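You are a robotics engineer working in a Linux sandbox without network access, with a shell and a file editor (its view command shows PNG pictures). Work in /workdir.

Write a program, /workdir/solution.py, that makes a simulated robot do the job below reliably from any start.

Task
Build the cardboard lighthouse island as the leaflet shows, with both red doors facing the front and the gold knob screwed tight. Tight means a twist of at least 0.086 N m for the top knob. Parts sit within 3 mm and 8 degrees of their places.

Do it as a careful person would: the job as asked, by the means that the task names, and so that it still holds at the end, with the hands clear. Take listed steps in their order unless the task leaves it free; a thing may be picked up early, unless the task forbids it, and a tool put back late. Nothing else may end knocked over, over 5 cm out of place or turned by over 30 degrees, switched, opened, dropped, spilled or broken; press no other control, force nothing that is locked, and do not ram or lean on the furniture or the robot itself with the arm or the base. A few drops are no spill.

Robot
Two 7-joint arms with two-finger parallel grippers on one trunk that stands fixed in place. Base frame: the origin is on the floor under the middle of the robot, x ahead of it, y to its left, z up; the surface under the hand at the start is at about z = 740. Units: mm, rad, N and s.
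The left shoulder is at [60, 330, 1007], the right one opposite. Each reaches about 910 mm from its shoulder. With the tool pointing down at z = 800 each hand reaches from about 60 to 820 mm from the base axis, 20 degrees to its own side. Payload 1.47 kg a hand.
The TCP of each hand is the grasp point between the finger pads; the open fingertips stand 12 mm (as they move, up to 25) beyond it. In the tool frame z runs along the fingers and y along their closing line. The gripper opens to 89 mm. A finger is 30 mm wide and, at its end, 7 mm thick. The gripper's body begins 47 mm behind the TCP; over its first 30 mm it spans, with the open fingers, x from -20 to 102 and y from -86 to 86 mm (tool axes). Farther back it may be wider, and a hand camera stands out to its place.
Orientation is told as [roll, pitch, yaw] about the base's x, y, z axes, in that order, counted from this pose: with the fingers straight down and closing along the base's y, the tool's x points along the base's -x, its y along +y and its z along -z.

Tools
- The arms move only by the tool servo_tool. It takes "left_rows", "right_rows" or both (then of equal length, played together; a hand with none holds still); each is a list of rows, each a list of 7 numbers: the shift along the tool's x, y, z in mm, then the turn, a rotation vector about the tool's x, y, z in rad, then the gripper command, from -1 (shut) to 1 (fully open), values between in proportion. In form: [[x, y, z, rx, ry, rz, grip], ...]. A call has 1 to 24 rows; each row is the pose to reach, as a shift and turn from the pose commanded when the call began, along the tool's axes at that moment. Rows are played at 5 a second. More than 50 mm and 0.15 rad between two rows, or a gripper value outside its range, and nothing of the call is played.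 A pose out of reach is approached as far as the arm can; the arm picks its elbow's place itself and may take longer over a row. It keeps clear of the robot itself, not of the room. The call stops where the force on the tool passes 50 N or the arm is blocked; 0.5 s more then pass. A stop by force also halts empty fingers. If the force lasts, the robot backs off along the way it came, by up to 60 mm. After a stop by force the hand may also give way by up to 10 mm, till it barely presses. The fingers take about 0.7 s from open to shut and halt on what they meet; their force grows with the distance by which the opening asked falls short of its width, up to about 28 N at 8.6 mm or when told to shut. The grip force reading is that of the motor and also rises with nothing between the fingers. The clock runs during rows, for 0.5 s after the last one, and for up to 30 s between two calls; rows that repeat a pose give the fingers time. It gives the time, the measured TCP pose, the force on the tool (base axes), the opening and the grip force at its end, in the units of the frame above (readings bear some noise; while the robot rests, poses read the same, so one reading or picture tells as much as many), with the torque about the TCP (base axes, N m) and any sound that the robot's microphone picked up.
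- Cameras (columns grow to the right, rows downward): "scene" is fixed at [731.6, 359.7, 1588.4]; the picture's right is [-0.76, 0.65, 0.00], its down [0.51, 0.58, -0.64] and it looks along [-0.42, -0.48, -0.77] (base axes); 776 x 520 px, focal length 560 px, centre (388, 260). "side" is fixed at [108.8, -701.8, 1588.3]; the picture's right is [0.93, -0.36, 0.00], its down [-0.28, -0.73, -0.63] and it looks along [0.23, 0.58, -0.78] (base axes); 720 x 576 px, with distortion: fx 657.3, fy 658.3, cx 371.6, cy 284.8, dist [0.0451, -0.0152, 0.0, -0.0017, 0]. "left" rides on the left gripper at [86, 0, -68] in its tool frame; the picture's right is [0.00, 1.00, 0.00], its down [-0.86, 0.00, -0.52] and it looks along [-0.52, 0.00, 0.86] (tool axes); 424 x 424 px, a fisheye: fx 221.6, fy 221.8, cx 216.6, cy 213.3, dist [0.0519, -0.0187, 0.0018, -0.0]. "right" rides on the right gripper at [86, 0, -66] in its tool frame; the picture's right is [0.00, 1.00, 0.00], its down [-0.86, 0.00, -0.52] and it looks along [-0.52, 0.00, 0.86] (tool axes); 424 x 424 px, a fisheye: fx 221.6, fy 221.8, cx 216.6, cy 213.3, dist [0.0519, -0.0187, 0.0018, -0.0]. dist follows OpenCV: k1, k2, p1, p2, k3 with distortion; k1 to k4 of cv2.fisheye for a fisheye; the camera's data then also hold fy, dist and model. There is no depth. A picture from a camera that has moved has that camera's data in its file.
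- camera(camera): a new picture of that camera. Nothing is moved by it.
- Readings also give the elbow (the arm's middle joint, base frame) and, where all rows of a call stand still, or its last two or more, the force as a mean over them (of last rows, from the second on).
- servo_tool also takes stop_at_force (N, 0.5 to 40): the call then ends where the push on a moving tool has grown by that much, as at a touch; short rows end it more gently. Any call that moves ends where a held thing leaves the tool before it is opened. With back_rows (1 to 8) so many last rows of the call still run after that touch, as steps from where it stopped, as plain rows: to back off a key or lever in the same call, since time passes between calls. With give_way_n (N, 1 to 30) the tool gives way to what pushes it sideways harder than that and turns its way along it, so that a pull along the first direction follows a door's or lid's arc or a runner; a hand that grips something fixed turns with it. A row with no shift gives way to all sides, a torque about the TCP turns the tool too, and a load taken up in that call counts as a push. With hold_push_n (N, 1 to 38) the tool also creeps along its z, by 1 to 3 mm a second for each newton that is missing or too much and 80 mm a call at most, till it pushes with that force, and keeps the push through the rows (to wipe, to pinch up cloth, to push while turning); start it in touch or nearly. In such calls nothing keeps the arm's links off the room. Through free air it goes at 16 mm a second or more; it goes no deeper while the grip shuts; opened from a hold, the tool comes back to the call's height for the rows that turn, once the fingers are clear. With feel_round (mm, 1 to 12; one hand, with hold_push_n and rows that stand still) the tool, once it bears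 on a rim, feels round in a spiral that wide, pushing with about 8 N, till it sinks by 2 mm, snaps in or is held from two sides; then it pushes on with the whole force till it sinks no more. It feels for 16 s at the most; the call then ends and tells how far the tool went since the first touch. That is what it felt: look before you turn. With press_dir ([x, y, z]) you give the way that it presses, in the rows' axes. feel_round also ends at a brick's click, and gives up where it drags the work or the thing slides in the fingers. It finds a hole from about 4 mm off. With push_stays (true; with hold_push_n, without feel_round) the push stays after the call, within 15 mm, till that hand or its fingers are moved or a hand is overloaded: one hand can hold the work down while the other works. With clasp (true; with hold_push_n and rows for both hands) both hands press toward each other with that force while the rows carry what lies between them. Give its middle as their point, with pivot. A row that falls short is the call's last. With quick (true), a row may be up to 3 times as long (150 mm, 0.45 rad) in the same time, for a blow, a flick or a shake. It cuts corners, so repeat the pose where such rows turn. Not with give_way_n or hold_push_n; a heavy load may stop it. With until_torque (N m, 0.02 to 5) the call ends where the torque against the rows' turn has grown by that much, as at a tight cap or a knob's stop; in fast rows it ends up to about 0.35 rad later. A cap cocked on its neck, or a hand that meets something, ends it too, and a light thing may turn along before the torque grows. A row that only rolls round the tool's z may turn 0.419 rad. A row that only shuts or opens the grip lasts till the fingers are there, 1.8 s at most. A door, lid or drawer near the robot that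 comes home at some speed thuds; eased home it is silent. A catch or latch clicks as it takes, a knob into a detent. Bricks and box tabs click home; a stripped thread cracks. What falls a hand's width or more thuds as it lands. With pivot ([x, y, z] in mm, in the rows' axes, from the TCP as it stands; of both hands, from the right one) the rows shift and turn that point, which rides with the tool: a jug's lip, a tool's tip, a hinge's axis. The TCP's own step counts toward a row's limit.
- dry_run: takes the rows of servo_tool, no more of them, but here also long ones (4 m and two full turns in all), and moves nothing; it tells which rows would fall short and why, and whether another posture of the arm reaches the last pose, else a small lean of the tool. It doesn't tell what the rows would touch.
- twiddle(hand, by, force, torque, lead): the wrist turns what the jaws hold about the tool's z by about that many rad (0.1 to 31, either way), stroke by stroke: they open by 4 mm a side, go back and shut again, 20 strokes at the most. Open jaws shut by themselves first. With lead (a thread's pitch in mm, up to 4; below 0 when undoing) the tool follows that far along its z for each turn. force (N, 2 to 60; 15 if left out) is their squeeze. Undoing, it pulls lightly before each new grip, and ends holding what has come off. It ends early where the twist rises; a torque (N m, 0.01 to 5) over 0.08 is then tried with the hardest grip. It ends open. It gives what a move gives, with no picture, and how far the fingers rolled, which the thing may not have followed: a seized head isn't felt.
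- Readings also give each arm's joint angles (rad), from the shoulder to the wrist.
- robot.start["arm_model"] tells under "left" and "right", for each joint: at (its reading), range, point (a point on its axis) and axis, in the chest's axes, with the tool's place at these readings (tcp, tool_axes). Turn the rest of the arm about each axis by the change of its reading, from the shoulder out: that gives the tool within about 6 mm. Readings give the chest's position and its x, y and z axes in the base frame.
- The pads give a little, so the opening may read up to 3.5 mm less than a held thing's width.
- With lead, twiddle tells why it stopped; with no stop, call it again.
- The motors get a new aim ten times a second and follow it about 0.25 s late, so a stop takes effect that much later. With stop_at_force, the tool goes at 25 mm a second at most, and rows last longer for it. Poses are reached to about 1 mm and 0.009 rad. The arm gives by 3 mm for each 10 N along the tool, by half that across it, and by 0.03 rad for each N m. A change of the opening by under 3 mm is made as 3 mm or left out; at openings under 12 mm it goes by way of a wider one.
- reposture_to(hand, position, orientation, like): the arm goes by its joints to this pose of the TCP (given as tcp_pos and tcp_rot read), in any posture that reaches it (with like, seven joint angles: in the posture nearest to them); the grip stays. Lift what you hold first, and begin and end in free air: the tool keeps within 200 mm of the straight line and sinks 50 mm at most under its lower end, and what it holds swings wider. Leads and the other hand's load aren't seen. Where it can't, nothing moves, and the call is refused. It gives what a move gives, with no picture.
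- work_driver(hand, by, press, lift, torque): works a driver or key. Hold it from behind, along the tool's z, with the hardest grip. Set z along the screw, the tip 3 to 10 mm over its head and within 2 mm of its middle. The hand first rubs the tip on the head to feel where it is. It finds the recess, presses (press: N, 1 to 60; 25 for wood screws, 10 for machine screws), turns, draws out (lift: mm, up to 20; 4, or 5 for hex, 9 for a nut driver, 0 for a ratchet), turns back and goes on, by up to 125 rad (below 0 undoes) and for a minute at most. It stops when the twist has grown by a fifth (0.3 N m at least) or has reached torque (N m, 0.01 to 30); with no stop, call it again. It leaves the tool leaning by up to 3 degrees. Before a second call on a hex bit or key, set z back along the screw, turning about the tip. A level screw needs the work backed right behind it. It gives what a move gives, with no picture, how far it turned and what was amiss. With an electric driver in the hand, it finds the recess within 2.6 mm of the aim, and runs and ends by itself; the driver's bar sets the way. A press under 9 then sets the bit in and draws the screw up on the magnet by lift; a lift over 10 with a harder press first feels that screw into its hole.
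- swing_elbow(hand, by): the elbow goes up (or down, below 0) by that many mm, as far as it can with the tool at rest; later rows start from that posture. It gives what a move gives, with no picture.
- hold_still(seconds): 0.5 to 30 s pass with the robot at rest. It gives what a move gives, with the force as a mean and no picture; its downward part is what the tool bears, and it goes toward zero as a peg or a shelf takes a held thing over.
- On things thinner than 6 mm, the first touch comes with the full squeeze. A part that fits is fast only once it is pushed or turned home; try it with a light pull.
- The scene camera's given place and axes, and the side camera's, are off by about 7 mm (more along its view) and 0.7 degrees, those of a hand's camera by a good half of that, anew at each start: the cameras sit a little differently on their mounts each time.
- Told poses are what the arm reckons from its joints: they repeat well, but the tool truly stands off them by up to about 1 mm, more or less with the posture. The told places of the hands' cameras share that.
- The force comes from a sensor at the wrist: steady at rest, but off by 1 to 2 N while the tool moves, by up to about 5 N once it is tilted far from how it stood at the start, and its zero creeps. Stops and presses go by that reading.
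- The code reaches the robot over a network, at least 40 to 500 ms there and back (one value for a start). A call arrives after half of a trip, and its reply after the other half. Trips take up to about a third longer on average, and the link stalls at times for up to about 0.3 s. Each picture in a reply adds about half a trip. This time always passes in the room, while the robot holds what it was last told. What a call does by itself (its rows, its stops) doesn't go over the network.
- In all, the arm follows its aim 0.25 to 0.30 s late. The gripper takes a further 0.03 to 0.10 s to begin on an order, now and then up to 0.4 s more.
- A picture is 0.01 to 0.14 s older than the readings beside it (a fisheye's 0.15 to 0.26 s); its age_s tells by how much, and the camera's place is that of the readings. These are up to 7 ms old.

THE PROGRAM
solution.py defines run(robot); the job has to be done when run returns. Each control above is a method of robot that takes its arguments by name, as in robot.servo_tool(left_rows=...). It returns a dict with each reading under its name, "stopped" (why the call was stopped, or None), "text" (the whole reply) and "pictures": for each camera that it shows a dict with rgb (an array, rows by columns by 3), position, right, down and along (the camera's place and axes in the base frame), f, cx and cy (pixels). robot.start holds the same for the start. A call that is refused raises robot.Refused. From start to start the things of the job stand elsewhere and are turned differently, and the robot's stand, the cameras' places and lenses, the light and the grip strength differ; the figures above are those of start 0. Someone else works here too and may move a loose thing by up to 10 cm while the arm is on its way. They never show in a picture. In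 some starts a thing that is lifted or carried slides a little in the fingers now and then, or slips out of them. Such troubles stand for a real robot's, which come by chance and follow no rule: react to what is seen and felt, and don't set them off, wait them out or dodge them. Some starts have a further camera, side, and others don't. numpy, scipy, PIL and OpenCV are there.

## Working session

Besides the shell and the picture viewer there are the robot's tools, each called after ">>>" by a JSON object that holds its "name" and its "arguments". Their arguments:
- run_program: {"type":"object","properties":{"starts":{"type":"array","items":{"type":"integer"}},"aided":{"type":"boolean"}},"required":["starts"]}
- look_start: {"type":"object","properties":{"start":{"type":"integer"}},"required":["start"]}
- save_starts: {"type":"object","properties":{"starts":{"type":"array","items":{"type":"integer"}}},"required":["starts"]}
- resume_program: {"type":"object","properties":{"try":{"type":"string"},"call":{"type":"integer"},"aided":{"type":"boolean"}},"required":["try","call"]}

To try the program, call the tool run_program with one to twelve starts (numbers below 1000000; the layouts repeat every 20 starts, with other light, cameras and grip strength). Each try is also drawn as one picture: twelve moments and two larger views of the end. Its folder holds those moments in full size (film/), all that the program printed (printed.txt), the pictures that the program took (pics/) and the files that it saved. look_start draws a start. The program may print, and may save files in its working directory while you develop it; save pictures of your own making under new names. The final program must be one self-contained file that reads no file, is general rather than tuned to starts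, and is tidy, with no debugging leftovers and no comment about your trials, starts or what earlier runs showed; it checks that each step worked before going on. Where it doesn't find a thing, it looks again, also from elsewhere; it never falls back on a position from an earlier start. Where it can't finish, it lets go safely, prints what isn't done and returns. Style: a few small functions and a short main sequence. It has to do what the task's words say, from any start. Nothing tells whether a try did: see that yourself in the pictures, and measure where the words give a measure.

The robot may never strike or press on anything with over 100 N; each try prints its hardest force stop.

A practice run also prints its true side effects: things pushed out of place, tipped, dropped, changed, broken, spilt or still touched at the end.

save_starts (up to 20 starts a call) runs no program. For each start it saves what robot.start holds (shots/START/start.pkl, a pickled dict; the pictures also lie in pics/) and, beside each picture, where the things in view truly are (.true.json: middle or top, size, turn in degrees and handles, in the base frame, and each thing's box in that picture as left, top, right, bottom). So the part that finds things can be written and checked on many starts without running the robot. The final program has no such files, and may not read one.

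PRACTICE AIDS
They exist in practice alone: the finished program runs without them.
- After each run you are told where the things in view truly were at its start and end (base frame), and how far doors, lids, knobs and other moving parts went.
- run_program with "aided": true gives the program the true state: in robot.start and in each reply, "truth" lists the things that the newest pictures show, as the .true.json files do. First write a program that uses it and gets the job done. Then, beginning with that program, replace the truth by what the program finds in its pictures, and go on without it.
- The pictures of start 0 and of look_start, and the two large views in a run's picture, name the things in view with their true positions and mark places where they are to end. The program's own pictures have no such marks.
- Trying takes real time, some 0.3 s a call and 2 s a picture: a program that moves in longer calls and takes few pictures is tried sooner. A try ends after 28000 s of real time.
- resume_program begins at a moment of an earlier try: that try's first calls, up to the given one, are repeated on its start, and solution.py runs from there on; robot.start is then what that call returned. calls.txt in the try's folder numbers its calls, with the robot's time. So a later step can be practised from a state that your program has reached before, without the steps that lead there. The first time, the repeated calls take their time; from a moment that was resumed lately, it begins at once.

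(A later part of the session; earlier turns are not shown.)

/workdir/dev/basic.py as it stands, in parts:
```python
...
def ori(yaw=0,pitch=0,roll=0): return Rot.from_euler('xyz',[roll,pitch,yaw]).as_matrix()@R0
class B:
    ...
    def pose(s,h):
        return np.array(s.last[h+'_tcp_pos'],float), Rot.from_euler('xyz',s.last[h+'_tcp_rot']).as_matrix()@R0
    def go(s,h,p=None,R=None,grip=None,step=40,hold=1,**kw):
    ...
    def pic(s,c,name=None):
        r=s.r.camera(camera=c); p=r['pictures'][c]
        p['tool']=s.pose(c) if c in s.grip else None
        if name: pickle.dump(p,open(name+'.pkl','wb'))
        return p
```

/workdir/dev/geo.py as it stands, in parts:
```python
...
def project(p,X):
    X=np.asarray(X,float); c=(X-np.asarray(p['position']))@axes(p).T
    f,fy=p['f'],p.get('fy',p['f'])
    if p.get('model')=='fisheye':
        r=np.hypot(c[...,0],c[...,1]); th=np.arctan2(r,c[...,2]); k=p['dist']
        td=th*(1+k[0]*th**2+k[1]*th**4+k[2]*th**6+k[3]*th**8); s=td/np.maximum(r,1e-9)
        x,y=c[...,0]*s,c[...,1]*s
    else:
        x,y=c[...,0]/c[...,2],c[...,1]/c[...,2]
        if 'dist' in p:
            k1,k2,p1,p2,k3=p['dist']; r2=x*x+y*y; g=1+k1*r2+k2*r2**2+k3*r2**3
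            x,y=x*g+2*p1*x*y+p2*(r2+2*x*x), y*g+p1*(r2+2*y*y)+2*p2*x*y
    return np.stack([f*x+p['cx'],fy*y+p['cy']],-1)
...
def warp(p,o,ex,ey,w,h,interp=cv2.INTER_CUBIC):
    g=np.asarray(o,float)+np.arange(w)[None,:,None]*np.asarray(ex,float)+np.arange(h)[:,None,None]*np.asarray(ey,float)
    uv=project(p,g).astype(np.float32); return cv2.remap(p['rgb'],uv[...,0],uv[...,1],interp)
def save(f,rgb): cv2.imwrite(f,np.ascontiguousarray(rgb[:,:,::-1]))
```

>>> {"name": "run_program", "arguments": {"starts": [0]}}

```text
start 0: the program ran to its end; ended at 114 s after 71 calls; force stops 0; side effects: lighthouse board is still touched; picture: runs/005_start0/film.png
truly, at the start (base frame, mm): tower foot middle [355.0, 90.0, 759.0], turned -20.0 degrees; large white drum middle [440.0, 185.0, 757.0], turned -90.0 degrees; large red drum middle [270.0, -295.0, 757.0], turned -90.0 degrees; middle white drum middle [419.0, -294.0, 757.0], turned 101.0 degrees; middle red drum middle [251.0, 89.0, 757.0], turned -180.0 degrees; small white drum middle [352.0, 223.0, 757.0], turned -13.0 degrees; small red drum middle [379.0, -376.0, 757.0], turned 125.0 degrees; gallery disc middle [270.0, 185.0, 755.0], turned -90.0 degrees; lantern drum middle [267.0, -434.0, 759.0], turned -111.0 degrees; tower roof middle [440.0, 85.0, 757.0], turned -90.0 degrees; cottage middle [341.0, -289.0, 761.0], turned -92.0 degrees; cottage roof middle [443.0, -432.0, 757.0], turned -75.0 degrees; chimney pot middle [497.0, 188.0, 757.0], turned -171.0 degrees; chimney pot middle [237.0, -217.0, 757.0], turned -67.0 degrees; fir tree middle [525.0, -300.0, 783.0], turned -90.0 degrees; fir tree middle [609.0, -406.0, 777.0], turned 12.0 degrees
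truly, at the end (base frame, mm): tower foot middle [355.0, 90.0, 759.0], turned -20.0 degrees; large white drum middle [440.0, 185.0, 757.0], turned -90.0 degrees; large red drum middle [270.0, -295.0, 757.0], turned -90.0 degrees; middle white drum middle [419.0, -294.0, 757.0], turned 101.0 degrees; middle red drum middle [251.0, 89.0, 757.0], turned -180.0 degrees; small white drum middle [352.0, 223.0, 757.0], turned -13.0 degrees; small red drum middle [379.0, -376.0, 757.0], turned 125.0 degrees; gallery disc middle [270.0, 185.0, 755.0], turned -90.0 degrees; lantern drum middle [267.0, -434.0, 759.0], turned -111.0 degrees; tower roof middle [440.0, 85.0, 757.0], turned -90.0 degrees; cottage middle [341.0, -289.0, 761.0], turned -92.0 degrees; cottage roof middle [443.0, -432.0, 757.0], turned -75.0 degrees; chimney pot middle [497.0, 188.0, 757.0], turned -171.0 degrees; chimney pot middle [237.0, -217.0, 757.0], turned -67.0 degrees; fir tree middle [525.0, -300.0, 783.0], turned -90.0 degrees; fir tree middle [609.0, -406.0, 777.0], turned 12.0 degrees
88.9
44.5
0.0
0.0
88.9
0 [1.035, -0.253, -0.424, 2.215, -0.115, 1.162, -2.471]
-60 [0.897, -0.239, -0.297, 2.211, -0.075, 1.161, -1.461]
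-120 [0.827, -0.237, -0.23, 2.218, -0.065, 1.155, -0.419]
-180 [0.696, -0.232, -0.112, 2.217, -0.026, 1.154, 0.602]
-240 [0.569, -0.232, 0.005, 2.218, 0.002, 1.152, 1.616]
-300 [0.503, -0.232, 0.066, 2.218, 0.016, 1.152, 2.658]
1 88.9 0.1
0.5 66.8 0.1
0 44.7 0.0
-0.5 22.1 0.1
-0.8 8.1 0.0
-1 0.0 22.6
STOP stopped in row 11 (right hand): the force on the tool changed by as much as was asked; the commanded pose now lies on the row's line, as far along as the tool got
-1 [280.0, -370.2, 773.4] [-0.2, 0.3, -0.2] 0.0
[279.9, -370.2, 773.4] [-0.1, 0.1, -0.1]
STOP stopped in row 10 (right hand): the force on the tool changed by as much as was asked; the commanded pose now lies on the row's line, as far along as the tool got
-0.5 [279.9, -370.0, 774.3] [-0.3, 0.1, -0.4] 22.1
[279.9, -370.0, 774.3] [-0.4, 0.0, -0.4]
STOP stopped in row 11 (right hand): the force on the tool changed by as much as was asked; the commanded pose now lies on the row's line, as far along as the tool got
0 [280.4, -369.4, 772.8] [-0.3, -0.2, 0.6] 44.7
[280.4, -369.3, 772.8] [-0.3, -0.3, 0.5]
STOP stopped in row 13 (right hand): the force on the tool changed by as much as was asked; the commanded pose now lies on the row's line, as far along as the tool got
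0.5 [280.0, -369.7, 768.6] [-0.6, -0.2, 0.6] 66.8
[280.0, -369.6, 768.6] [-0.2, 0.1, 0.0]
```

```bash
cd /workdir/dev; python3 -c "
from geo import *
D='../runs/005_start0/'
out=[]
for k in (0,2,3):
    p=pickle.load(open(D+f'h{k}.pkl','rb')); t,R=pickle.load(open(D+f'hp{k}.pkl','rb'))
    e=np.array([np.sin(np.radians(30)),-np.cos(np.radians(30)),0]); s=0.6
    im=warp(p,t-e*140+[0,0,250],e*s,[0,0,-s],470,480)
    for v in range(-120,140,20):
        x=int((v+140)/s); cv2.line(im,(x,470),(x,480),(255,0,0)); cv2.putText(im,str(v),(x-10,466),0,0.33,(255,0,0))
    for v in range(-20,250,20):
        y=int((250-v)/s); cv2.line(im,(0,y),(8,y),(255,0,0)); cv2.putText(im,str(v),(10,y+3),0,0.33,(255,0,0))
    out.append(im)
f=lambda g:cv2.resize(pickle.load(open(D+f'f{g}.pkl','rb'))['rgb'][200:400,20:412],(470,240))
save('../v/a.png',np.vstack([np.hstack(out),np.hstack([f(1),f(0),f(-0.8)])]))
"
```

```text
(no output)
```

View /workdir/v/a.png

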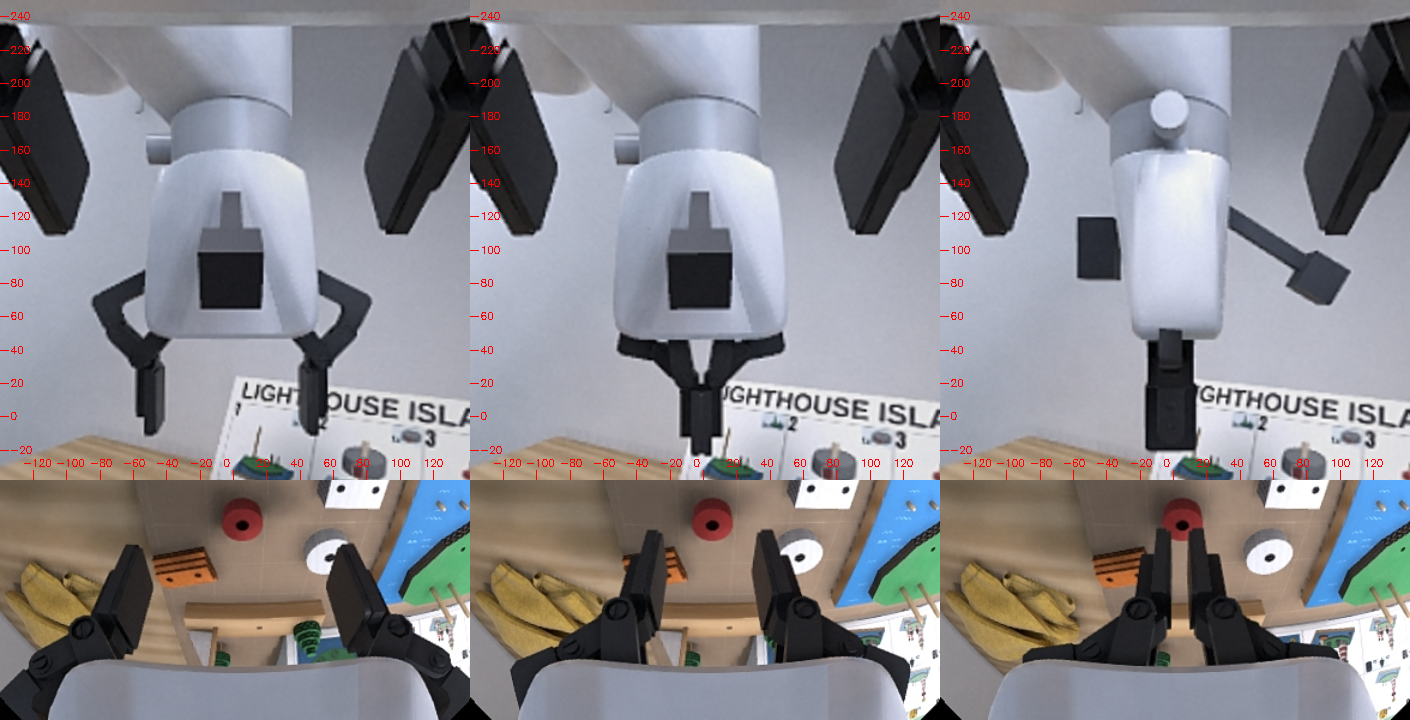

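```bash
cd /workdir/dev; python3 -c "
from geo import *
D='../runs/005_start0/'
out=[]
for k in (0,3):
    p=pickle.load(open(D+f'c{k}.pkl','rb'))
    s=0.4
    im=warp(p,[520,50,778],[0,-s,0],[-s,0,0],760,600)
    for v in range(40,-260,-20):
        x=int((50-v)/s); cv2.line(im,(x,590),(x,600),(255,0,0)); cv2.putText(im,str(v),(x-10,586),0,0.33,(255,0,0))
    for v in range(280,520,20):
        y=int((520-v)/s); cv2.line(im,(0,y),(8,y),(255,0,0)); cv2.putText(im,str(v),(10,y+3),0,0.33,(255,0,0))
    out.append(im)
f=lambda k,a,b:cv2.resize(pickle.load(open(D+f'c{k}.pkl','rb'))['rgb'][a:a+150,b:b+190],(506,400),interpolation=cv2.INTER_CUBIC)[::-1,::-1]
save('../v/a.png',np.vstack([np.hstack(out)[:,:1518],np.hstack([f(9,150,120),f(7,140,120),f(6,120,120)])]))
"
```

```text
(no output)
```

View /workdir/v/a.png

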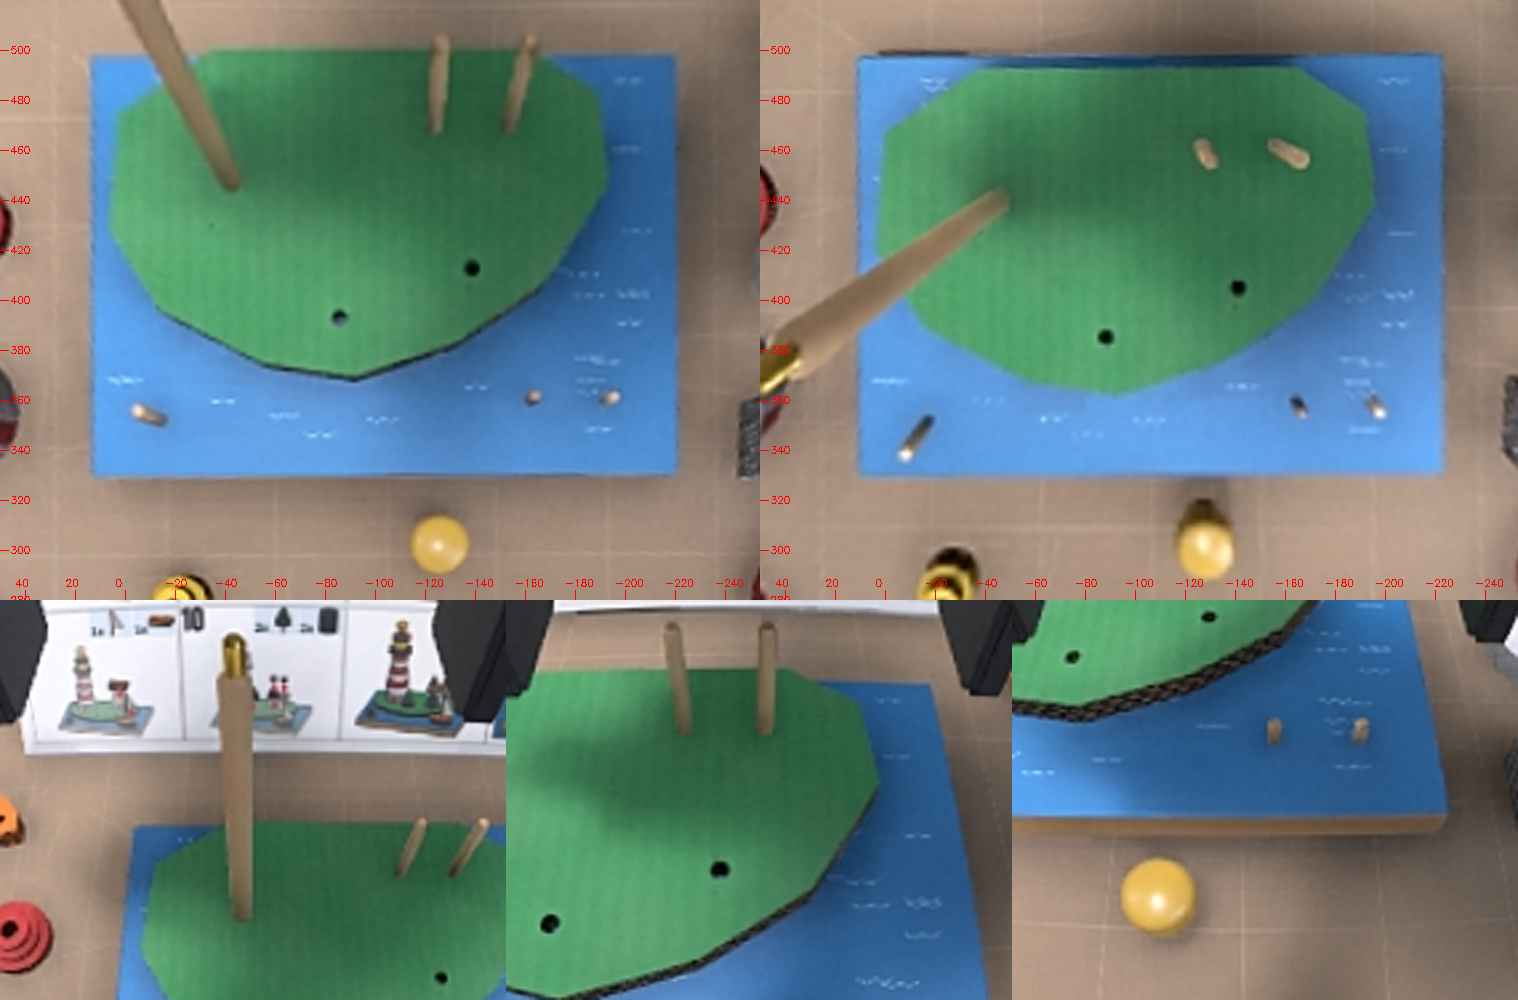

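```bash
cd /workdir/dev; mkdir -p src; cat > src/10_geo.py <<'EOF'
import cv2
import numpy as np
from scipy.spatial import ConvexHull
from scipy.spatial.transform import Rotation

# ---------------------------------------------------------------- frames (4 x 4, mm)

DEG = np.pi / 180
norm = np.linalg.norm
inv = np.linalg.inv


def frame(shift=(0, 0, 0), turn=(0, 0, 0)):
    T = np.eye(4)
    T[:3, :3] = cv2.Rodrigues(np.array(turn, float))[0]
    T[:3, 3] = shift
    return T


def spin(angle):
    return frame(turn=(0, 0, angle))


def up(height):
    return frame((0, 0, height))


def apply(T, points):
    return np.asarray(points) @ T[:3, :3].T + T[:3, 3]


def turn_of(T):
    return Rotation.from_matrix(T[:3, :3]).as_rotvec()


def yaw_of(T):
    return np.arctan2(T[1, 0], T[0, 0])


def tilt_of(T):
    return np.arccos(np.clip(T[2, 2], -1, 1))


def wrap(angle):
    return (angle + np.pi) % (2 * np.pi) - np.pi


def unit(v):
    return v / np.maximum(norm(v, axis=-1, keepdims=True), 1e-9)


DOWN = frame(turn=(0, np.pi, 0))

# ---------------------------------------------------------------- shapes


class Solid:
    """A convex body, kept as its faces' planes and its edges."""

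    def __init__(self, corners, colour=None):
        hull = ConvexHull(corners)
        self.colour = colour
        self.corners = hull.points[hull.vertices]
        self.middle = (self.corners.min(0) + self.corners.max(0)) / 2
        self.radius = norm(self.corners - self.middle, axis=1).max()
        self.planes = hull.equations[np.unique(hull.equations.round(4), axis=0, return_index=True)[1]]
        face, k = np.nonzero(hull.neighbors > np.arange(len(hull.neighbors))[:, None])
        sides = hull.equations[np.stack([face, hull.neighbors[face, k]], 1)]
        ends = hull.points[np.stack([hull.simplices[face, (k + 1) % 3], hull.simplices[face, (k + 2) % 3]], 1)]
        cosine = (sides[:, 0, :3] * sides[:, 1, :3]).sum(1)
        real = cosine < 0.99999
        self.ends, self.sides, self.sharp = ends[real], sides[real], cosine[real] < 0.5

    def edges_seen(self, eye):
        facing = self.sides @ np.append(eye, 1) > 0
        return self.ends[(facing[:, 0] != facing[:, 1]) | (facing[:, 0] & self.sharp)]

    def hides(self, points, eye):
        """Which points have this body between them and the eye."""
        rays = eye - points
        along = np.clip(((self.middle - points) * rays).sum(1) / (rays * rays).sum(1), 0, 1)
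        near = norm(points + along[:, None] * rays - self.middle, axis=1) < self.radius
        depth = points[near] @ self.planes[:, :3].T + self.planes[:, 3] + 0.05
        rate = rays[near] @ self.planes[:, :3].T
        crossing = -depth / np.where(abs(rate) < 1e-9, 1e-9, rate)
        enter = np.where(rate < -1e-9, crossing, 0).max(1, initial=0)
        near[near] = enter < np.where(rate >= -1e-9, crossing, 1).min(1, initial=1)
        return near

    def distance(self, points):
        """A lower bound of the points' distances; below zero inside."""
        return (points @ self.planes[:, :3].T + self.planes[:, 3]).max(1)


def ring(radius, z, at=(0, 0), count=36):
    angles = np.arange(count) * 2 * np.pi / count
    radius *= 2 / (1 + np.cos(np.pi / count))
    return np.c_[at[0] + radius * np.cos(angles), at[1] + radius * np.sin(angles), np.full(count, float(z))]


def turned(profile, colour, at=(0, 0)):
    """A round body from (diameter, z) pairs."""
    count = 36 if max(d for d, _ in profile) > 12 else 16
    return Solid(np.vstack([ring(d / 2, z, at, count) for d, z in profile]), colour)


def disc(diameter, bottom, top, colour, at=(0, 0)):
    return turned([(diameter, bottom), (diameter, top)], colour, at)


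def prism(polygon, bottom, top, colour=None):
    return Solid([(x, y, z) for x, y in polygon for z in (bottom, top)], colour)


def box(xs, ys, zs, colour=None):
    return prism([(x, y) for x in xs for y in ys], *zs, colour)


class Shape:
    """Solids and the rims of the holes (x, y, z, diameter) in their tops."""

    def __init__(self, solids, holes=()):
        self.solids, self.holes = solids, holes
        self.corners = np.vstack([s.corners for s in solids])
        rims = [ring(d / 2, z, (x, y), 16) for x, y, z, d in holes]
        self.rims = [np.stack([r, np.roll(r, 1, 0)], 1) for r in rims]

    def hides(self, points, eye):
        return np.any([s.hides(points, eye) for s in self.solids], 0)

    def distance(self, points):
        return np.min([s.distance(points) for s in self.solids], 0)

    def outline(self, eye, spacing):
        """Evenly spaced points on the edges that the eye sees, and the edges' directions."""
        ends = np.vstack([s.edges_seen(eye) for s in self.solids] + self.rims)
        lengths = norm(ends[:, 1] - ends[:, 0], axis=1)
        total = np.cumsum(lengths)
        marks = np.arange(spacing / 2, total[-1], spacing)
        i = np.searchsorted(total, marks)
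        directions = (ends[i, 1] - ends[i, 0]) / lengths[i, None]
        points = ends[i, 1] - directions * (total[i] - marks)[:, None]
        seen = ~self.hides(points, eye)
        return points[seen], directions[seen]
EOF
cat > meas.py <<'EOF'
# measuring tool: geometry and mount by edge fitting with free shape parameters
import sys; sys.path.insert(0,'/workdir/dev')
exec(open('/workdir/dev/src/10_geo.py').read())
import geo,pickle
from scipy.optimize import least_squares
def campose(p):
    A=np.array([p['right'],p['down'],p['along']],float).T; u,_,v=np.linalg.svd(A)
    T=np.eye(4);T[:3,:3]=u@v;T[:3,3]=p['position'];return T
def proj(p,c):
    r=np.hypot(c[...,0],c[...,1]); th=np.arctan2(r,c[...,2]); k=p['dist']
    td=th*(1+k[0]*th**2+k[1]*th**4+k[2]*th**6); s=td/np.maximum(r,1e-9)
    return np.stack([p['f']*c[...,0]*s+p['cx'],p['fy']*c[...,1]*s+p['cy']],-1)
def feat(p):
    if 'F' not in p:
        r,g,b=np.moveaxis(p['rgb'].astype(np.float32),-1,0)
        p['F']=np.dstack([(r+g+b)/3,(r-g)*1.2,(b-(r+g)/2)*1.2])
    return p['F']
def search(p,uv,n,R,sig):
    t=np.arange(-R-1,R+1.01,0.25); tg=n[:,::-1]*[1,-1]
    prof=0
    for a in (-0.8,0,0.8):
        q=(uv[:,None]+t[None,:,None]*n[:,None]+a*tg[:,None]).astype(np.float32)
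        prof=prof+cv2.remap(feat(p),q[...,0],q[...,1],cv2.INTER_CUBIC)/3
    g=norm(prof[:,6:]-prof[:,:-6],axis=-1); t=t[3:-3]
    pk=(g[:,1:-1]>=g[:,:-2])&(g[:,1:-1]>=g[:,2:])
    sc=pk*g[:,1:-1]*np.exp(-0.5*(t[1:-1]/sig)**2); i=sc.argmax(1)+1; k=np.arange(len(i))
    a,b,c=g[k,i-1],g[k,i],g[k,i+1]
    return t[i]+0.25*np.clip(0.5*(a-c)/np.minimum(a-2*b+c,-1e-6),-1,1), np.where(sc.max(1)>0,b,0)
def fingers(w):
    tip=np.interp(w,[0,22,44.7,66.8,88.9],[24.4,25.2,23.8,19.6,12])
    S=[]
    for s in (-1,1):
        S+=[box((-17,17),(s*(w/2-1.5),s*(w/2+16)),(tip-45,tip+2)),Solid([(x,s*y,z) for x in (-17,17) for y,z in ((w/2-2,tip-40),(w/2+20,tip-34),(10,-50),(w/2*0.8+54,tip-60),(w/2*0.8+54,tip-80))])]
    return Shape(S+[box((-30,32),(-56,56),(-160,-45))])
def mfit(views,scene,x0,sig,ranges=(6,4,3,2,1.5,1.5),verbose=True,step=3):
    """scene(x,view)->list of (shape,T_cam_from_shape); finite differences through rebuilt outlines"""
    keys=list(x0); x=dict(x0); free=[k for k in keys if sig.get(k,sig['*'])>0]; S=np.array([sig.get(k,sig['*']) for k in free])
    for R in ranges:
        obs=[]
        for p in views:
            items=scene(x,p)
            for j,(sh,T) in enumerate(items):
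                eye=inv(T)[:3,3]
                # per-edge samples so that they can be rebuilt
                lst=[]
                for si,s in enumerate(sh.solids):
                    for e in s.edges_seen(eye): lst.append((si,e))
                for hi,r in enumerate(sh.rims):
                    for e in r: lst.append((-1-hi,e))
                pts=[];dirs=[];own=[]
                for si,e in lst:
                    L=norm(proj(p,apply(T,e[0]))-proj(p,apply(T,e[1]))); m=max(1,int(L/step))
                    src=sh.solids[si].raw if si>=0 else sh.rims[-1-si][:,0]
                    a,b=[norm(src-q,axis=1).argmin() for q in e]
                    for f in (np.arange(m)+.5)/m: own.append((si,a,b,f)); pts.append(e[0]*(1-f)+e[1]*f); dirs.append(unit(e[1]-e[0]))
                pts=np.array(pts);dirs=np.array(dirs);own=np.array(own)
                ok=~sh.hides(pts,eye); c=apply(T,pts)
                for jj,(s2,T2) in enumerate(items):
                    if jj!=j: ok&=~s2.hides(apply(inv(T2),c),inv(T2)[:3,3])
                if p.get('w') is not None: ok&=~p.setdefault('fs',fingers(p['w'])).hides(apply(p['mount'],c),p['mount'][:3,3])
                uv=proj(p,c); ok&=(norm(uv-[p['cx'],p['cy']],axis=1)<215)&(uv.min(1)>6)&(uv.max(1)<417)
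                if not ok.any(): continue
                n=unit(proj(p,apply(T,pts+dirs*0.2))-uv)[:,::-1]*[1,-1]
                uv,n,own=uv[ok],n[ok],own[ok]
                t,g=search(p,uv,n,R,R*0.7)
                obs.append((p,j,own,uv+t[:,None]*n,n,np.minimum(g/25,1)*(g>6)))
        def res(x):
            out=[];cache={}
            for p,j,own,tg,n,w in obs:
                if id(p) not in cache: cache[id(p)]=scene(x,p)
                sh,T=cache[id(p)][j]; P=np.zeros((len(own),3))
                for si in np.unique(own[:,0]).astype(int):
                    m=own[:,0]==si; src=sh.solids[si].raw if si>=0 else sh.rims[-1-si][:,0]
                    f=own[m,3:4]; P[m]=src[own[m,1].astype(int)]*(1-f)+src[own[m,2].astype(int)]*f
                out.append(((proj(p,apply(T,P))-tg)*n).sum(1))
            return np.concatenate(out)
        w0=np.concatenate([o[5] for o in obs]); r=res(x)
        J=np.stack([(res({**x,k:x[k]+s*1e-3})-r)/1e-3 for k,s in zip(free,S)],1)
        d=np.zeros(len(free)); pr=np.array([x[k]-x0[k] for k in free])/S
        for _ in range(8):
            e=r+J@d; w=w0/(1+(e/(R*0.22))**2)/0.5**2
            H=J.T@(J*w[:,None])+np.eye(len(free)); d=-np.linalg.solve(H,J.T@(w*r)+pr)
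        for k,v in zip(free,d*S): x[k]+=v
    sd=np.sqrt(np.diag(inv(H)))*S
    if verbose: print('n',len(e),'med|e|',np.median(abs(e[w0>0])).round(3)); print(' '.join(f'{k}={x[k]:.{4 if s<0.02 else 2}f}({s:.2f})' for k,s in zip(free,sd)))
    return x,obs
_i=Solid.__init__
def _init(self,c,colour=None): _i(self,c,colour); self.raw=np.array(c,float)
Solid.__init__=_init
def draw(p,items,z=4,crop=None):
    im=cv2.resize(p['rgb'],None,fx=z,fy=z,interpolation=cv2.INTER_CUBIC); al=[]
    for sh,T in items:
        pts,_=sh.outline(inv(T)[:3,3],max(1.2,norm(T[:3,3])/110)); uv=(proj(p,apply(T,pts))+.5)*z-.5; al.append(uv)
        for u in uv: cv2.circle(im,tuple(np.round(u).astype(int)),1,(255,0,255),-1)
    if crop:
        al=np.vstack(al);c=np.clip(((al.min(0)+al.max(0))/2).astype(int),crop//2,424*z-crop//2); im=im[c[1]-crop//2:c[1]+crop//2,c[0]-crop//2:c[0]+crop//2]
    return im
def load(f,w=88.9):
    p=pickle.load(open(f,'rb')); p['T']=campose(p); t,R=p['tool']; Tt=np.eye(4);Tt[:3,:3]=R;Tt[:3,3]=t
    p['mount']=inv(Tt)@p['T']; p['w']=w; return p
def dmount(x,m):
    # correction in the tool frame, about the camera's place
    D=frame((0,0,0),(x['a'],x['b'],x['c'])); M=m.copy(); M[:3,:3]=D[:3,:3]@m[:3,:3]; M[:3,3]+=[x['u'],x['v'],x['w']]; return inv(m)@M
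EOF
cat > m1.py <<'EOF'
from meas import *
V=[load(f'../runs/005_start0/c{k}.pkl') for k in range(12)]
print(np.round([p['mount'][:3,3] for p in V],2).T)
px=[(210,50),(118,118),(110,228),(158,308),(262,366),(355,378),(452,348),(540,290),(608,178),(598,95),(535,50)]
isl=[(520-0.4*v-3.5-415,50-0.4*u-1+105) for u,v in px]
x=dict(a=0,b=0,c=0,u=-3.5,v=-1,w=0,X=415,Y=-105,Z=765,yaw=0,sx=90,sy=125,hs=16,hi=12,rx=27,ry=60,rd=10,rh=168,rt=8,rtd=7.5,sh=184,sd=6,
 c1x=49,c1y=-20,c2x=49,c2y=-50,ch=52,pd=6,b1x=-62,b1y=-62,b2x=-62,b2y=-94,bh=12,bd=5,ux=-68,uy=95,uh=22,ud=6,t1x=-25,t1y=18,t2x=-6,t2y=-35,td=6.5)
for i,(a,b) in enumerate(isl): x[f'i{i}x']=a;x[f'i{i}y']=b
def peg(d,z0,z1,at): return turned([(d,z0),(d,z1-d*.5),(d*.87,z1-d*.25),(d*.5,z1-d*.067),(0.3,z1)],'wood',at)
import functools
@functools.lru_cache(200)
def base(t):
    x=dict(t);h=x['hi']
    S=[box((-x['sx'],x['sx']),(-x['sy'],x['sy']),(-x['hs'],0)),prism([(x[f'i{i}x'],x[f'i{i}y']) for i in range(11)],0,h),
       turned([(x['rd'],h),(x['rd'],h+x['rh']-x['rt']),(x['rtd'],h+x['rh'])],'wood',(x['rx'],x['ry'])),peg(x['sd'],h+x['rh'],h+x['sh'],(x['rx'],x['ry'])),
       peg(x['pd'],h,h+x['ch'],(x['c1x'],x['c1y'])),peg(x['pd'],h,h+x['ch'],(x['c2x'],x['c2y'])),
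       peg(x['bd'],0,x['bh'],(x['b1x'],x['b1y'])),peg(x['bd'],0,x['bh'],(x['b2x'],x['b2y'])),peg(x['ud'],0,x['uh'],(x['ux'],x['uy']))]
    return Shape(S,[(x['t1x'],x['t1y'],h,x['td']),(x['t2x'],x['t2y'],h,x['td'])])
def scene(x,p):
    return [(base(tuple((k,v) for k,v in x.items() if k not in 'a b c u v w X Y Z yaw'.split())),inv(p['T']@dmount(x,p['mount']))@frame((x['X'],x['Y'],x['Z']),(0,0,x['yaw'])))]
if __name__=='__main__':
    sig={'*':5,'a':.01,'b':.01,'c':.01,'w':0,'yaw':.02}
    x,_=mfit(V,scene,x,sig,ranges=(10,8,6,4))
    x,_=mfit(V,scene,x,sig,ranges=(4,3,2,1.5,1.5))
    pickle.dump(x,open('base.pkl','wb'))
    geo.save('../v/a.png',np.hstack([draw(V[k],scene(x,V[k]),2)[:700] for k in (9,7)]))
EOF
time python3 m1.py
```

```text
[[ 8.580e+01  8.605e+01  8.622e+01  8.600e+01  8.543e+01  8.524e+01
   8.557e+01  8.546e+01  8.573e+01  8.540e+01  8.623e+01  8.580e+01]
 [ 3.900e-01  4.600e-01 -1.300e-01 -4.200e-01 -3.900e-01  7.000e-02
   5.900e-01  1.600e-01  4.400e-01  4.000e-01 -5.000e-02 -4.000e-01]
 [-6.730e+01 -6.720e+01 -6.717e+01 -6.710e+01 -6.720e+01 -6.717e+01
  -6.703e+01 -6.747e+01 -6.728e+01 -6.730e+01 -6.745e+01 -6.700e+01]]
n 6680 med|e| 0.195
a=-0.0019(0.00) b=-0.0043(0.00) c=0.0029(0.00) u=6.89(0.04) v=-1.65(0.04) X=414.9748(0.02) Y=-104.44(0.02) Z=760.25(0.11) yaw=0.0003(0.00) sx=89.53(0.02) sy=124.44(0.04) hs=-0.30(0.12) hi=12.97(0.12) rx=29.93(0.03) ry=61.82(0.04) rd=9.74(0.06) rh=162.93(0.14) rt=8.00(5.00) rtd=9.77(0.07) sh=175.02(0.14) sd=5.49(0.11) c1x=52.08(0.05) c1y=-21.04(0.05) c2x=52.03(0.06) c2y=-51.05(0.05) ch=51.74(0.10) pd=5.94(0.05) b1x=-59.76(0.08) b1y=-63.55(0.08) b2x=-59.52(0.08) b2y=-95.54(0.08) bh=11.53(0.16) bd=-0.11(0.32) ux=-66.95(0.07) uy=97.98(0.08) uh=25.29(0.19) ud=-0.14(0.16) t1x=-26.67(0.08) t1y=21.13(0.07) t2x=-6.72(0.09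) t2y=-39.08(0.07) td=0.20(0.07) i0x=84.12(0.08) i0y=69.45(0.26) i1x=57.94(0.22) i1y=107.77(0.16) i2x=10.32(0.32) i2y=112.09(0.13) i3x=-22.13(0.20) i3y=91.80(0.23) i4x=-44.18(0.19) i4y=49.56(0.47) i5x=-50.10(0.09) i5y=12.28(0.33) i6x=-36.04(0.24) i6y=-29.97(0.48) i7x=-12.07(0.27) i7y=-65.90(0.27) i8x=27.63(0.24) i8y=-91.91(0.11) i9x=65.85(0.19) i9y=-87.97(0.14) i10x=84.21(0.09) i10y=-59.72(0.28)
n 6631 med|e| 0.164
a=-0.0019(0.00) b=-0.0042(0.00) c=0.0034(0.00) u=6.93(0.05) v=-1.61(0.04) X=414.9571(0.02) Y=-104.44(0.03) Z=759.98(0.12) yaw=0.0000(0.00) sx=89.55(0.03) sy=124.47(0.04) hs=-0.51(0.14) hi=13.19(0.13) rx=29.98(0.03) ry=61.86(0.04) rd=9.67(0.06) rh=162.24(0.16) rt=8.00(5.00) rtd=9.96(0.08) sh=175.09(0.13) sd=5.72(0.11) c1x=52.13(0.06) c1y=-21.04(0.05) c2x=52.08(0.06) c2y=-51.08(0.05) ch=51.73(0.11) pd=6.01(0.05) b1x=-59.45(0.10) b1y=-64.03(0.09) b2x=-59.66(0.10) b2y=-95.86(0.10) bh=10.57(0.18) bd=0.21(0.36) ux=-67.65(0.10) uy=97.65(0.10) uh=25.80(0.21) ud=0.19(0.39) t1x=-26.19(0.10) t1y=21.14(0.08) t2x=-7.38(0.10) t2y=-38.72(0.09) td=-0.01(0.08) i0x=83.94(0.08) i0y=70.15(0.29) i1x=57.94(0.24) i1y=107.76(0.17) i2x=10.02(0.34) i2y=111.80(0.14) i3x=-21.83(0.21) i3y=92.04(0.24) i4x=-43.96(0.18) i4y=49.75(0.45) i5x=-49.89(0.09) i5y=11.96(0.33) i6x=-35.92(0.26) i6y=-29.98(0.52) i7x=-11.99(0.29) i7y=-65.92(0.28) i8x=27.96(0.25) i8y=-91.95(0.12) i9x=65.83(0.21) i9y=-88.00(0.15) i10x=84.05(0.08) i10y=-60.18(0.28)
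real	0m7.162s
user	0m8.173s
sys	0m0.176s
```

View /workdir/v/a.png

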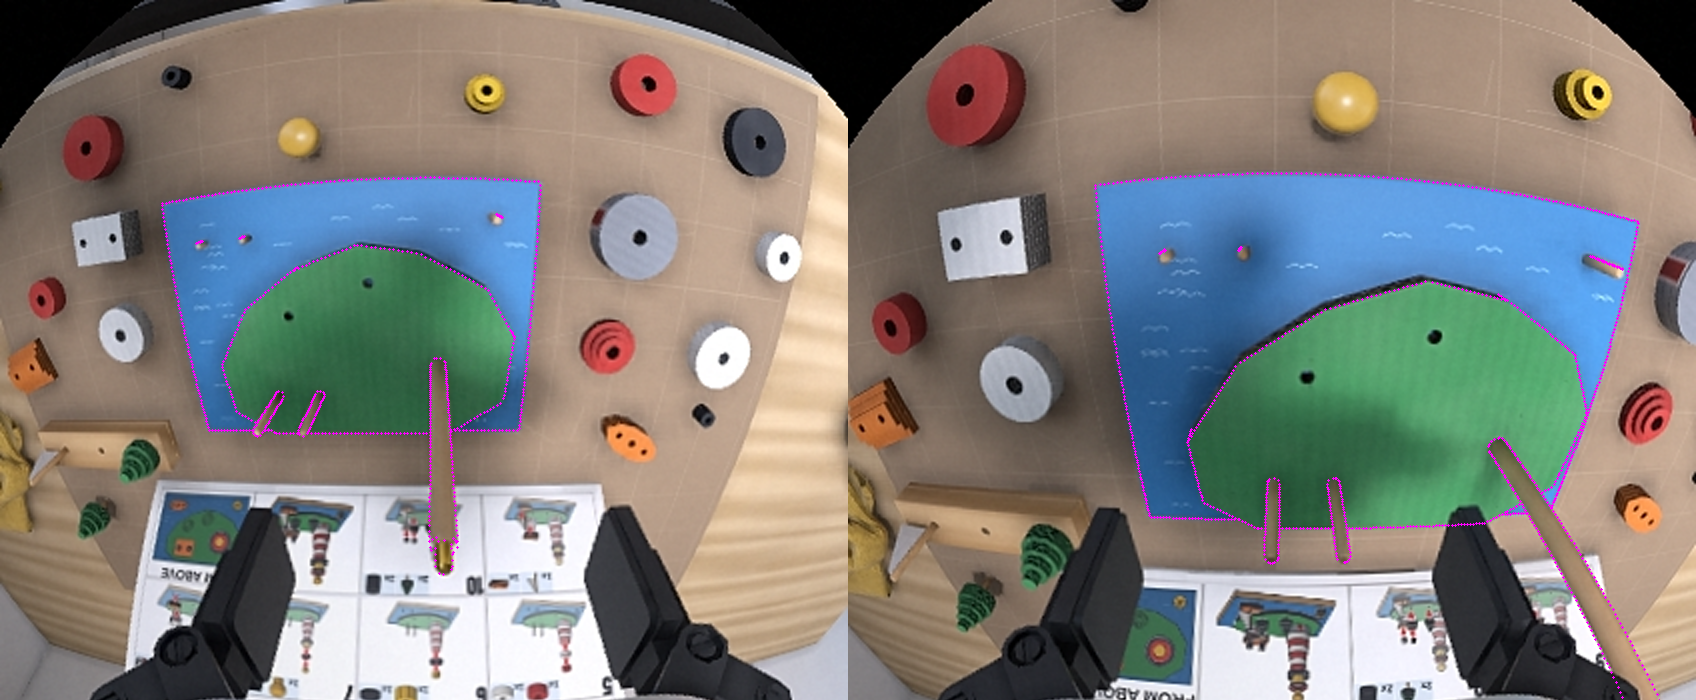

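```bash
cd /workdir/dev; cat > m2.py <<'EOF'
from m1 import *
x=pickle.load(open('base.pkl','rb'))
x.update(hs=14,hi=12,Z=761,bd=5,ud=6,td=6.5,t1x=-24,t1y=20,t2x=-4,t2y=-36,ux=-66,uy=95,b1x=-58,b1y=-62,b2x=-58,b2y=-94,rtd=8,rd=10,rh=163,rt=5)
V+= [load(f'../runs/004_start0/r{k}.pkl') for k in (3,4,5,6)]
sig={'*':2,'a':.01,'b':.01,'c':.01,'w':0,'yaw':.02}
x,_=mfit(V,scene,x,{**sig,'bd':0,'ud':0,'td':0,'hs':0,'rtd':0},ranges=(4,3,3,2),verbose=False)
x,_=mfit(V,scene,x,sig,ranges=(2,1.5,1.5,1.5))
pickle.dump(x,open('base2.pkl','wb'))
def crop(p,P,z=8,n=50):
    T=scene(x,p)[0][1]; u=proj(p,apply(T,P)).astype(int); im=draw(p,scene(x,p),z); 
    return im[(u[1]-n//2)*z:(u[1]+n//2)*z,(u[0]-n//2)*z:(u[0]+n//2)*z][::-1,::-1]
geo.save('../v/a.png',np.hstack([crop(V[9],(30,62,175)),crop(V[6],(-60,-78,5)),crop(V[14],(-66,95,10)),crop(V[7],(52,-36,55))]))
EOF
time python3 m2.py
```

```text
[[ 8.580e+01  8.605e+01  8.622e+01  8.600e+01  8.543e+01  8.524e+01
   8.557e+01  8.546e+01  8.573e+01  8.540e+01  8.623e+01  8.580e+01]
 [ 3.900e-01  4.600e-01 -1.300e-01 -4.200e-01 -3.900e-01  7.000e-02
   5.900e-01  1.600e-01  4.400e-01  4.000e-01 -5.000e-02 -4.000e-01]
 [-6.730e+01 -6.720e+01 -6.717e+01 -6.710e+01 -6.720e+01 -6.717e+01
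  -6.703e+01 -6.747e+01 -6.728e+01 -6.730e+01 -6.745e+01 -6.700e+01]]
n 8786 med|e| 0.179
a=-0.0019(0.00) b=-0.0034(0.00) c=0.0033(0.00) u=6.67(0.04) v=-1.66(0.04) X=414.88(0.02) Y=-104.42(0.02) Z=760.79(0.04) yaw=-0.0005(0.00) sx=89.54(0.02) sy=124.26(0.03) hs=16.48(0.06) hi=12.35(0.04) rx=30.00(0.03) ry=61.73(0.04) rd=9.79(0.03) rh=162.65(0.13) rt=2.83(0.34) rtd=6.12(0.15) sh=175.16(0.13) sd=5.82(0.11) c1x=52.14(0.06) c1y=-21.02(0.05) c2x=52.10(0.06) c2y=-51.02(0.05) ch=51.90(0.10) pd=5.95(0.05) b1x=-57.74(0.06) b1y=-61.96(0.06) b2x=-57.79(0.06) b2y=-94.06(0.06) bh=11.93(0.11) bd=4.08(0.07) ux=-65.79(0.06) uy=94.79(0.06) uh=27.21(0.13) ud=5.34(0.09) t1x=-25.77(0.07) t1y=17.99(0.06) t2x=-5.82(0.07) t2y=-36.04(0.07) td=5.91(0.06) i0x=84.00(0.07) i0y=70.09(0.28) i1x=57.93(0.24) i1y=107.76(0.17) i2x=10.09(0.31) i2y=111.79(0.14) i3x=-21.92(0.17) i3y=91.86(0.21) i4x=-43.78(0.13) i4y=49.92(0.34) i5x=-49.74(0.07) i5y=11.85(0.24) i6x=-35.66(0.20) i6y=-30.15(0.39) i7x=-11.71(0.22) i7y=-66.02(0.22) i8x=28.06(0.22) i8y=-91.90(0.11) i9x=65.78(0.20) i9y=-87.95(0.14) i10x=84.13(0.07) i10y=-59.94(0.26)
real	0m8.173s
user	0m9.011s
sys	0m0.308s
```

View /workdir/v/a.png

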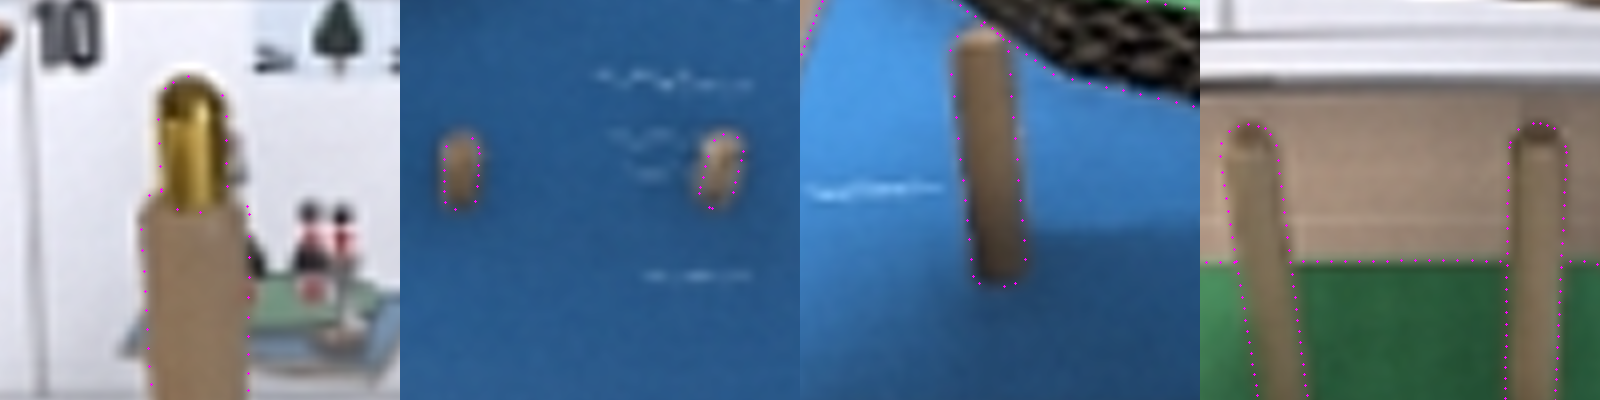

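```bash
cd /workdir; cat dev/basic.py > solution.py; cat >> solution.py <<'EOF'
def run(robot):
    b=B(robot)
    D=np.pi/180
    b.go('left',[250,420,1090],ori(90*D))
    def look(name,P,yaw,dist,hgt,pitch=0):
        R=ori(yaw*D,pitch); cam=np.array(P,float)+[-dist*np.cos(yaw*D),-dist*np.sin(yaw*D),hgt]
        p=cam-R@np.array([92,0,-71.])
        q,Rq=b.pose('right')
        if np.linalg.norm(q-p)>60 or np.abs(Rq-R).max()>0.5:
            b.go('right',[q[0],q[1],1000]); 
            y0=np.arctan2(-Rq[1,0],-Rq[0,0])/D; y0=y0-360 if y0>45 else y0
            if abs(y0-yaw)>170: b.go('right',None,ori((y0+yaw)/2*D))
            b.go('right',[p[0],p[1],1000],R)
        b.go('right',p,R,hold=3); b.pic('right',name)
    for nm,P,yaws,h in (('knob',(295,-125,749),(0,-90),125),('buoy',(280,-25,749),(0,-90),125),('troof',(440,85,749),(0,-90),125),('foot',(355,90,749),(-280,),125),('boat',(510,115,749),(0,-90),125),
                     ('croof',(443,-432,749),(0,-270),125),('cot',(341,-289,749),(0,-180),125),('tree',(609,-406,749),(0,-270),155),('sail',(525,-420,749),(0,-180,-270),175)):
        for k,y in enumerate(yaws):
            look(f'{nm}{k}a',P,y,25,h); look(f'{nm}{k}b',P,y,100,h-5)
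    look('knobs',(295,-125,749),0,130,75,-0.45)
    look('trees',(609,-406,749),-300,120,115,-0.45)
    look('sails',(525,-420,749),0,130,105,-0.45)
    b.go('right',[400,-300,1000],ori())
EOF
```

```text
(no output)
```

>>> {"name": "run_program", "arguments": {"starts": [0]}}

```text
start 0: the program ran to its end; ended at 320 s after 170 calls; force stops 0; side effects: none; picture: runs/006_start0/film.png
truly, at the start (base frame, mm): tower foot middle [355.0, 90.0, 759.0], turned -20.0 degrees; large white drum middle [440.0, 185.0, 757.0], turned -90.0 degrees; large red drum middle [270.0, -295.0, 757.0], turned -90.0 degrees; middle white drum middle [419.0, -294.0, 757.0], turned 101.0 degrees; middle red drum middle [251.0, 89.0, 757.0], turned -180.0 degrees; small white drum middle [352.0, 223.0, 757.0], turned -13.0 degrees; small red drum middle [379.0, -376.0, 757.0], turned 125.0 degrees; gallery disc middle [270.0, 185.0, 755.0], turned -90.0 degrees; lantern drum middle [267.0, -434.0, 759.0], turned -111.0 degrees; tower roof middle [440.0, 85.0, 757.0], turned -90.0 degrees; cottage middle [341.0, -289.0, 761.0], turned -92.0 degrees; cottage roof middle [443.0, -432.0, 757.0], turned -75.0 degrees; chimney pot middle [497.0, 188.0, 757.0], turned -171.0 degrees; chimney pot middle [237.0, -217.0, 757.0], turned -67.0 degrees; fir tree middle [525.0, -300.0, 783.0], turned -90.0 degrees; fir tree middle [609.0, -406.0, 777.0], turned 12.0 degrees
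truly, at the end (base frame, mm): tower foot middle [355.0, 90.0, 759.0], turned -20.0 degrees; large white drum middle [440.0, 185.0, 757.0], turned -90.0 degrees; large red drum middle [270.0, -295.0, 757.0], turned -90.0 degrees; middle white drum middle [419.0, -294.0, 757.0], turned 101.0 degrees; middle red drum middle [251.0, 89.0, 757.0], turned -180.0 degrees; small white drum middle [352.0, 223.0, 757.0], turned -13.0 degrees; small red drum middle [379.0, -376.0, 757.0], turned 125.0 degrees; gallery disc middle [270.0, 185.0, 755.0], turned -90.0 degrees; lantern drum middle [267.0, -434.0, 759.0], turned -111.0 degrees; tower roof middle [440.0, 85.0, 757.0], turned -90.0 degrees; cottage middle [341.0, -289.0, 761.0], turned -92.0 degrees; cottage roof middle [443.0, -432.0, 757.0], turned -75.0 degrees; chimney pot middle [497.0, 188.0, 757.0], turned -171.0 degrees; chimney pot middle [237.0, -217.0, 757.0], turned -67.0 degrees; fir tree middle [525.0, -300.0, 783.0], turned -90.0 degrees; fir tree middle [609.0, -406.0, 777.0], turned 12.0 degrees
```

```bash
cd /workdir/dev; cat > m3.py <<'EOF'
from meas import *
X=pickle.load(open('base2.pkl','rb'))
# fingers
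V=[load(f'../runs/005_start0/f{g}.pkl',None) for g in (1,0.5,0,-0.5,-0.8)]
for i,(p,w) in enumerate(zip(V,(88.9,66.8,44.7,22.1,8.1))):
    p['i']=i;p['W']=w; p['mount'][:3,3]=[85.75,0.03,-67.2]
x=dict(a=X['a'],b=X['b'],c=X['c'],u=X['u'],v=X['v'],w=-4,hw=15,th=7,g=0,t0=12,t1=19.6,t2=23.8,t3=25.2,t4=24.9)
def scene(x,p):
    w=p['W']/2+x['g'];t=x[f"t{p['i']}"]
    return [(Shape([box((-x['hw'],x['hw']),(s*w,s*(w+x['th'])),(t-14,t)) for s in (-1,1)]),inv(p['mount']@dmount(x,p['mount'])))]
def crop(p,x,P,z=8,n=50,m=None):
    T=scene(x,p)[0][1]; u=proj(p,apply(T,P)).astype(int); im=draw(p,scene(x,p),z); m=m or n
    im=(255*(im/255.)**0.55).astype(np.uint8)
    return im[(u[1]-n//2)*z:(u[1]+n//2)*z,(u[0]-m//2)*z:(u[0]+m//2)*z]
a=np.hstack([crop(V[0],x,(0,48,0),5,80),crop(V[2],x,(0,26,10),5,80),crop(V[3],x,(0,0,10),5,80),crop(V[4],x,(0,0,10),5,80)])
# rectified side and top views of parts
M=dict(X,w=-4.2)
def tv(n):
    p=load(f'../runs/006_start0/{n}.pkl'); T=p['T']@dmount(M,p['mount']); p.update(position=T[:3,3],right=T[:3,0],down=T[:3,1],along=T[:3,2]); return p
def side(n,P,yaw,s=0.2,W=320,H=380):
    e=np.array([np.sin(yaw*DEG),-np.cos(yaw*DEG),0]); return geo.warp(tv(n),np.array(P)-e*W*s/2+[0,0,H*s-10],e*s,[0,0,-s],W,H)
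def top(n,P,s=0.2,W=320,H=380): return geo.warp(tv(n),np.array(P)+[H*s/2,W*s/2,0],[0,-s,0],[-s,0,0],W,H)
b=np.hstack([side('knobs',(297,-125,749),0),side('trees',(609,-406,749),-300),side('sails',(525,-430,765),0),top('boat0a',(515,120,765)),side('buoy0b',(278,-18,749),0)])
geo.save('../v/a.png',np.vstack([a,b]))
EOF
python3 m3.py
```

```text
(no output)
```

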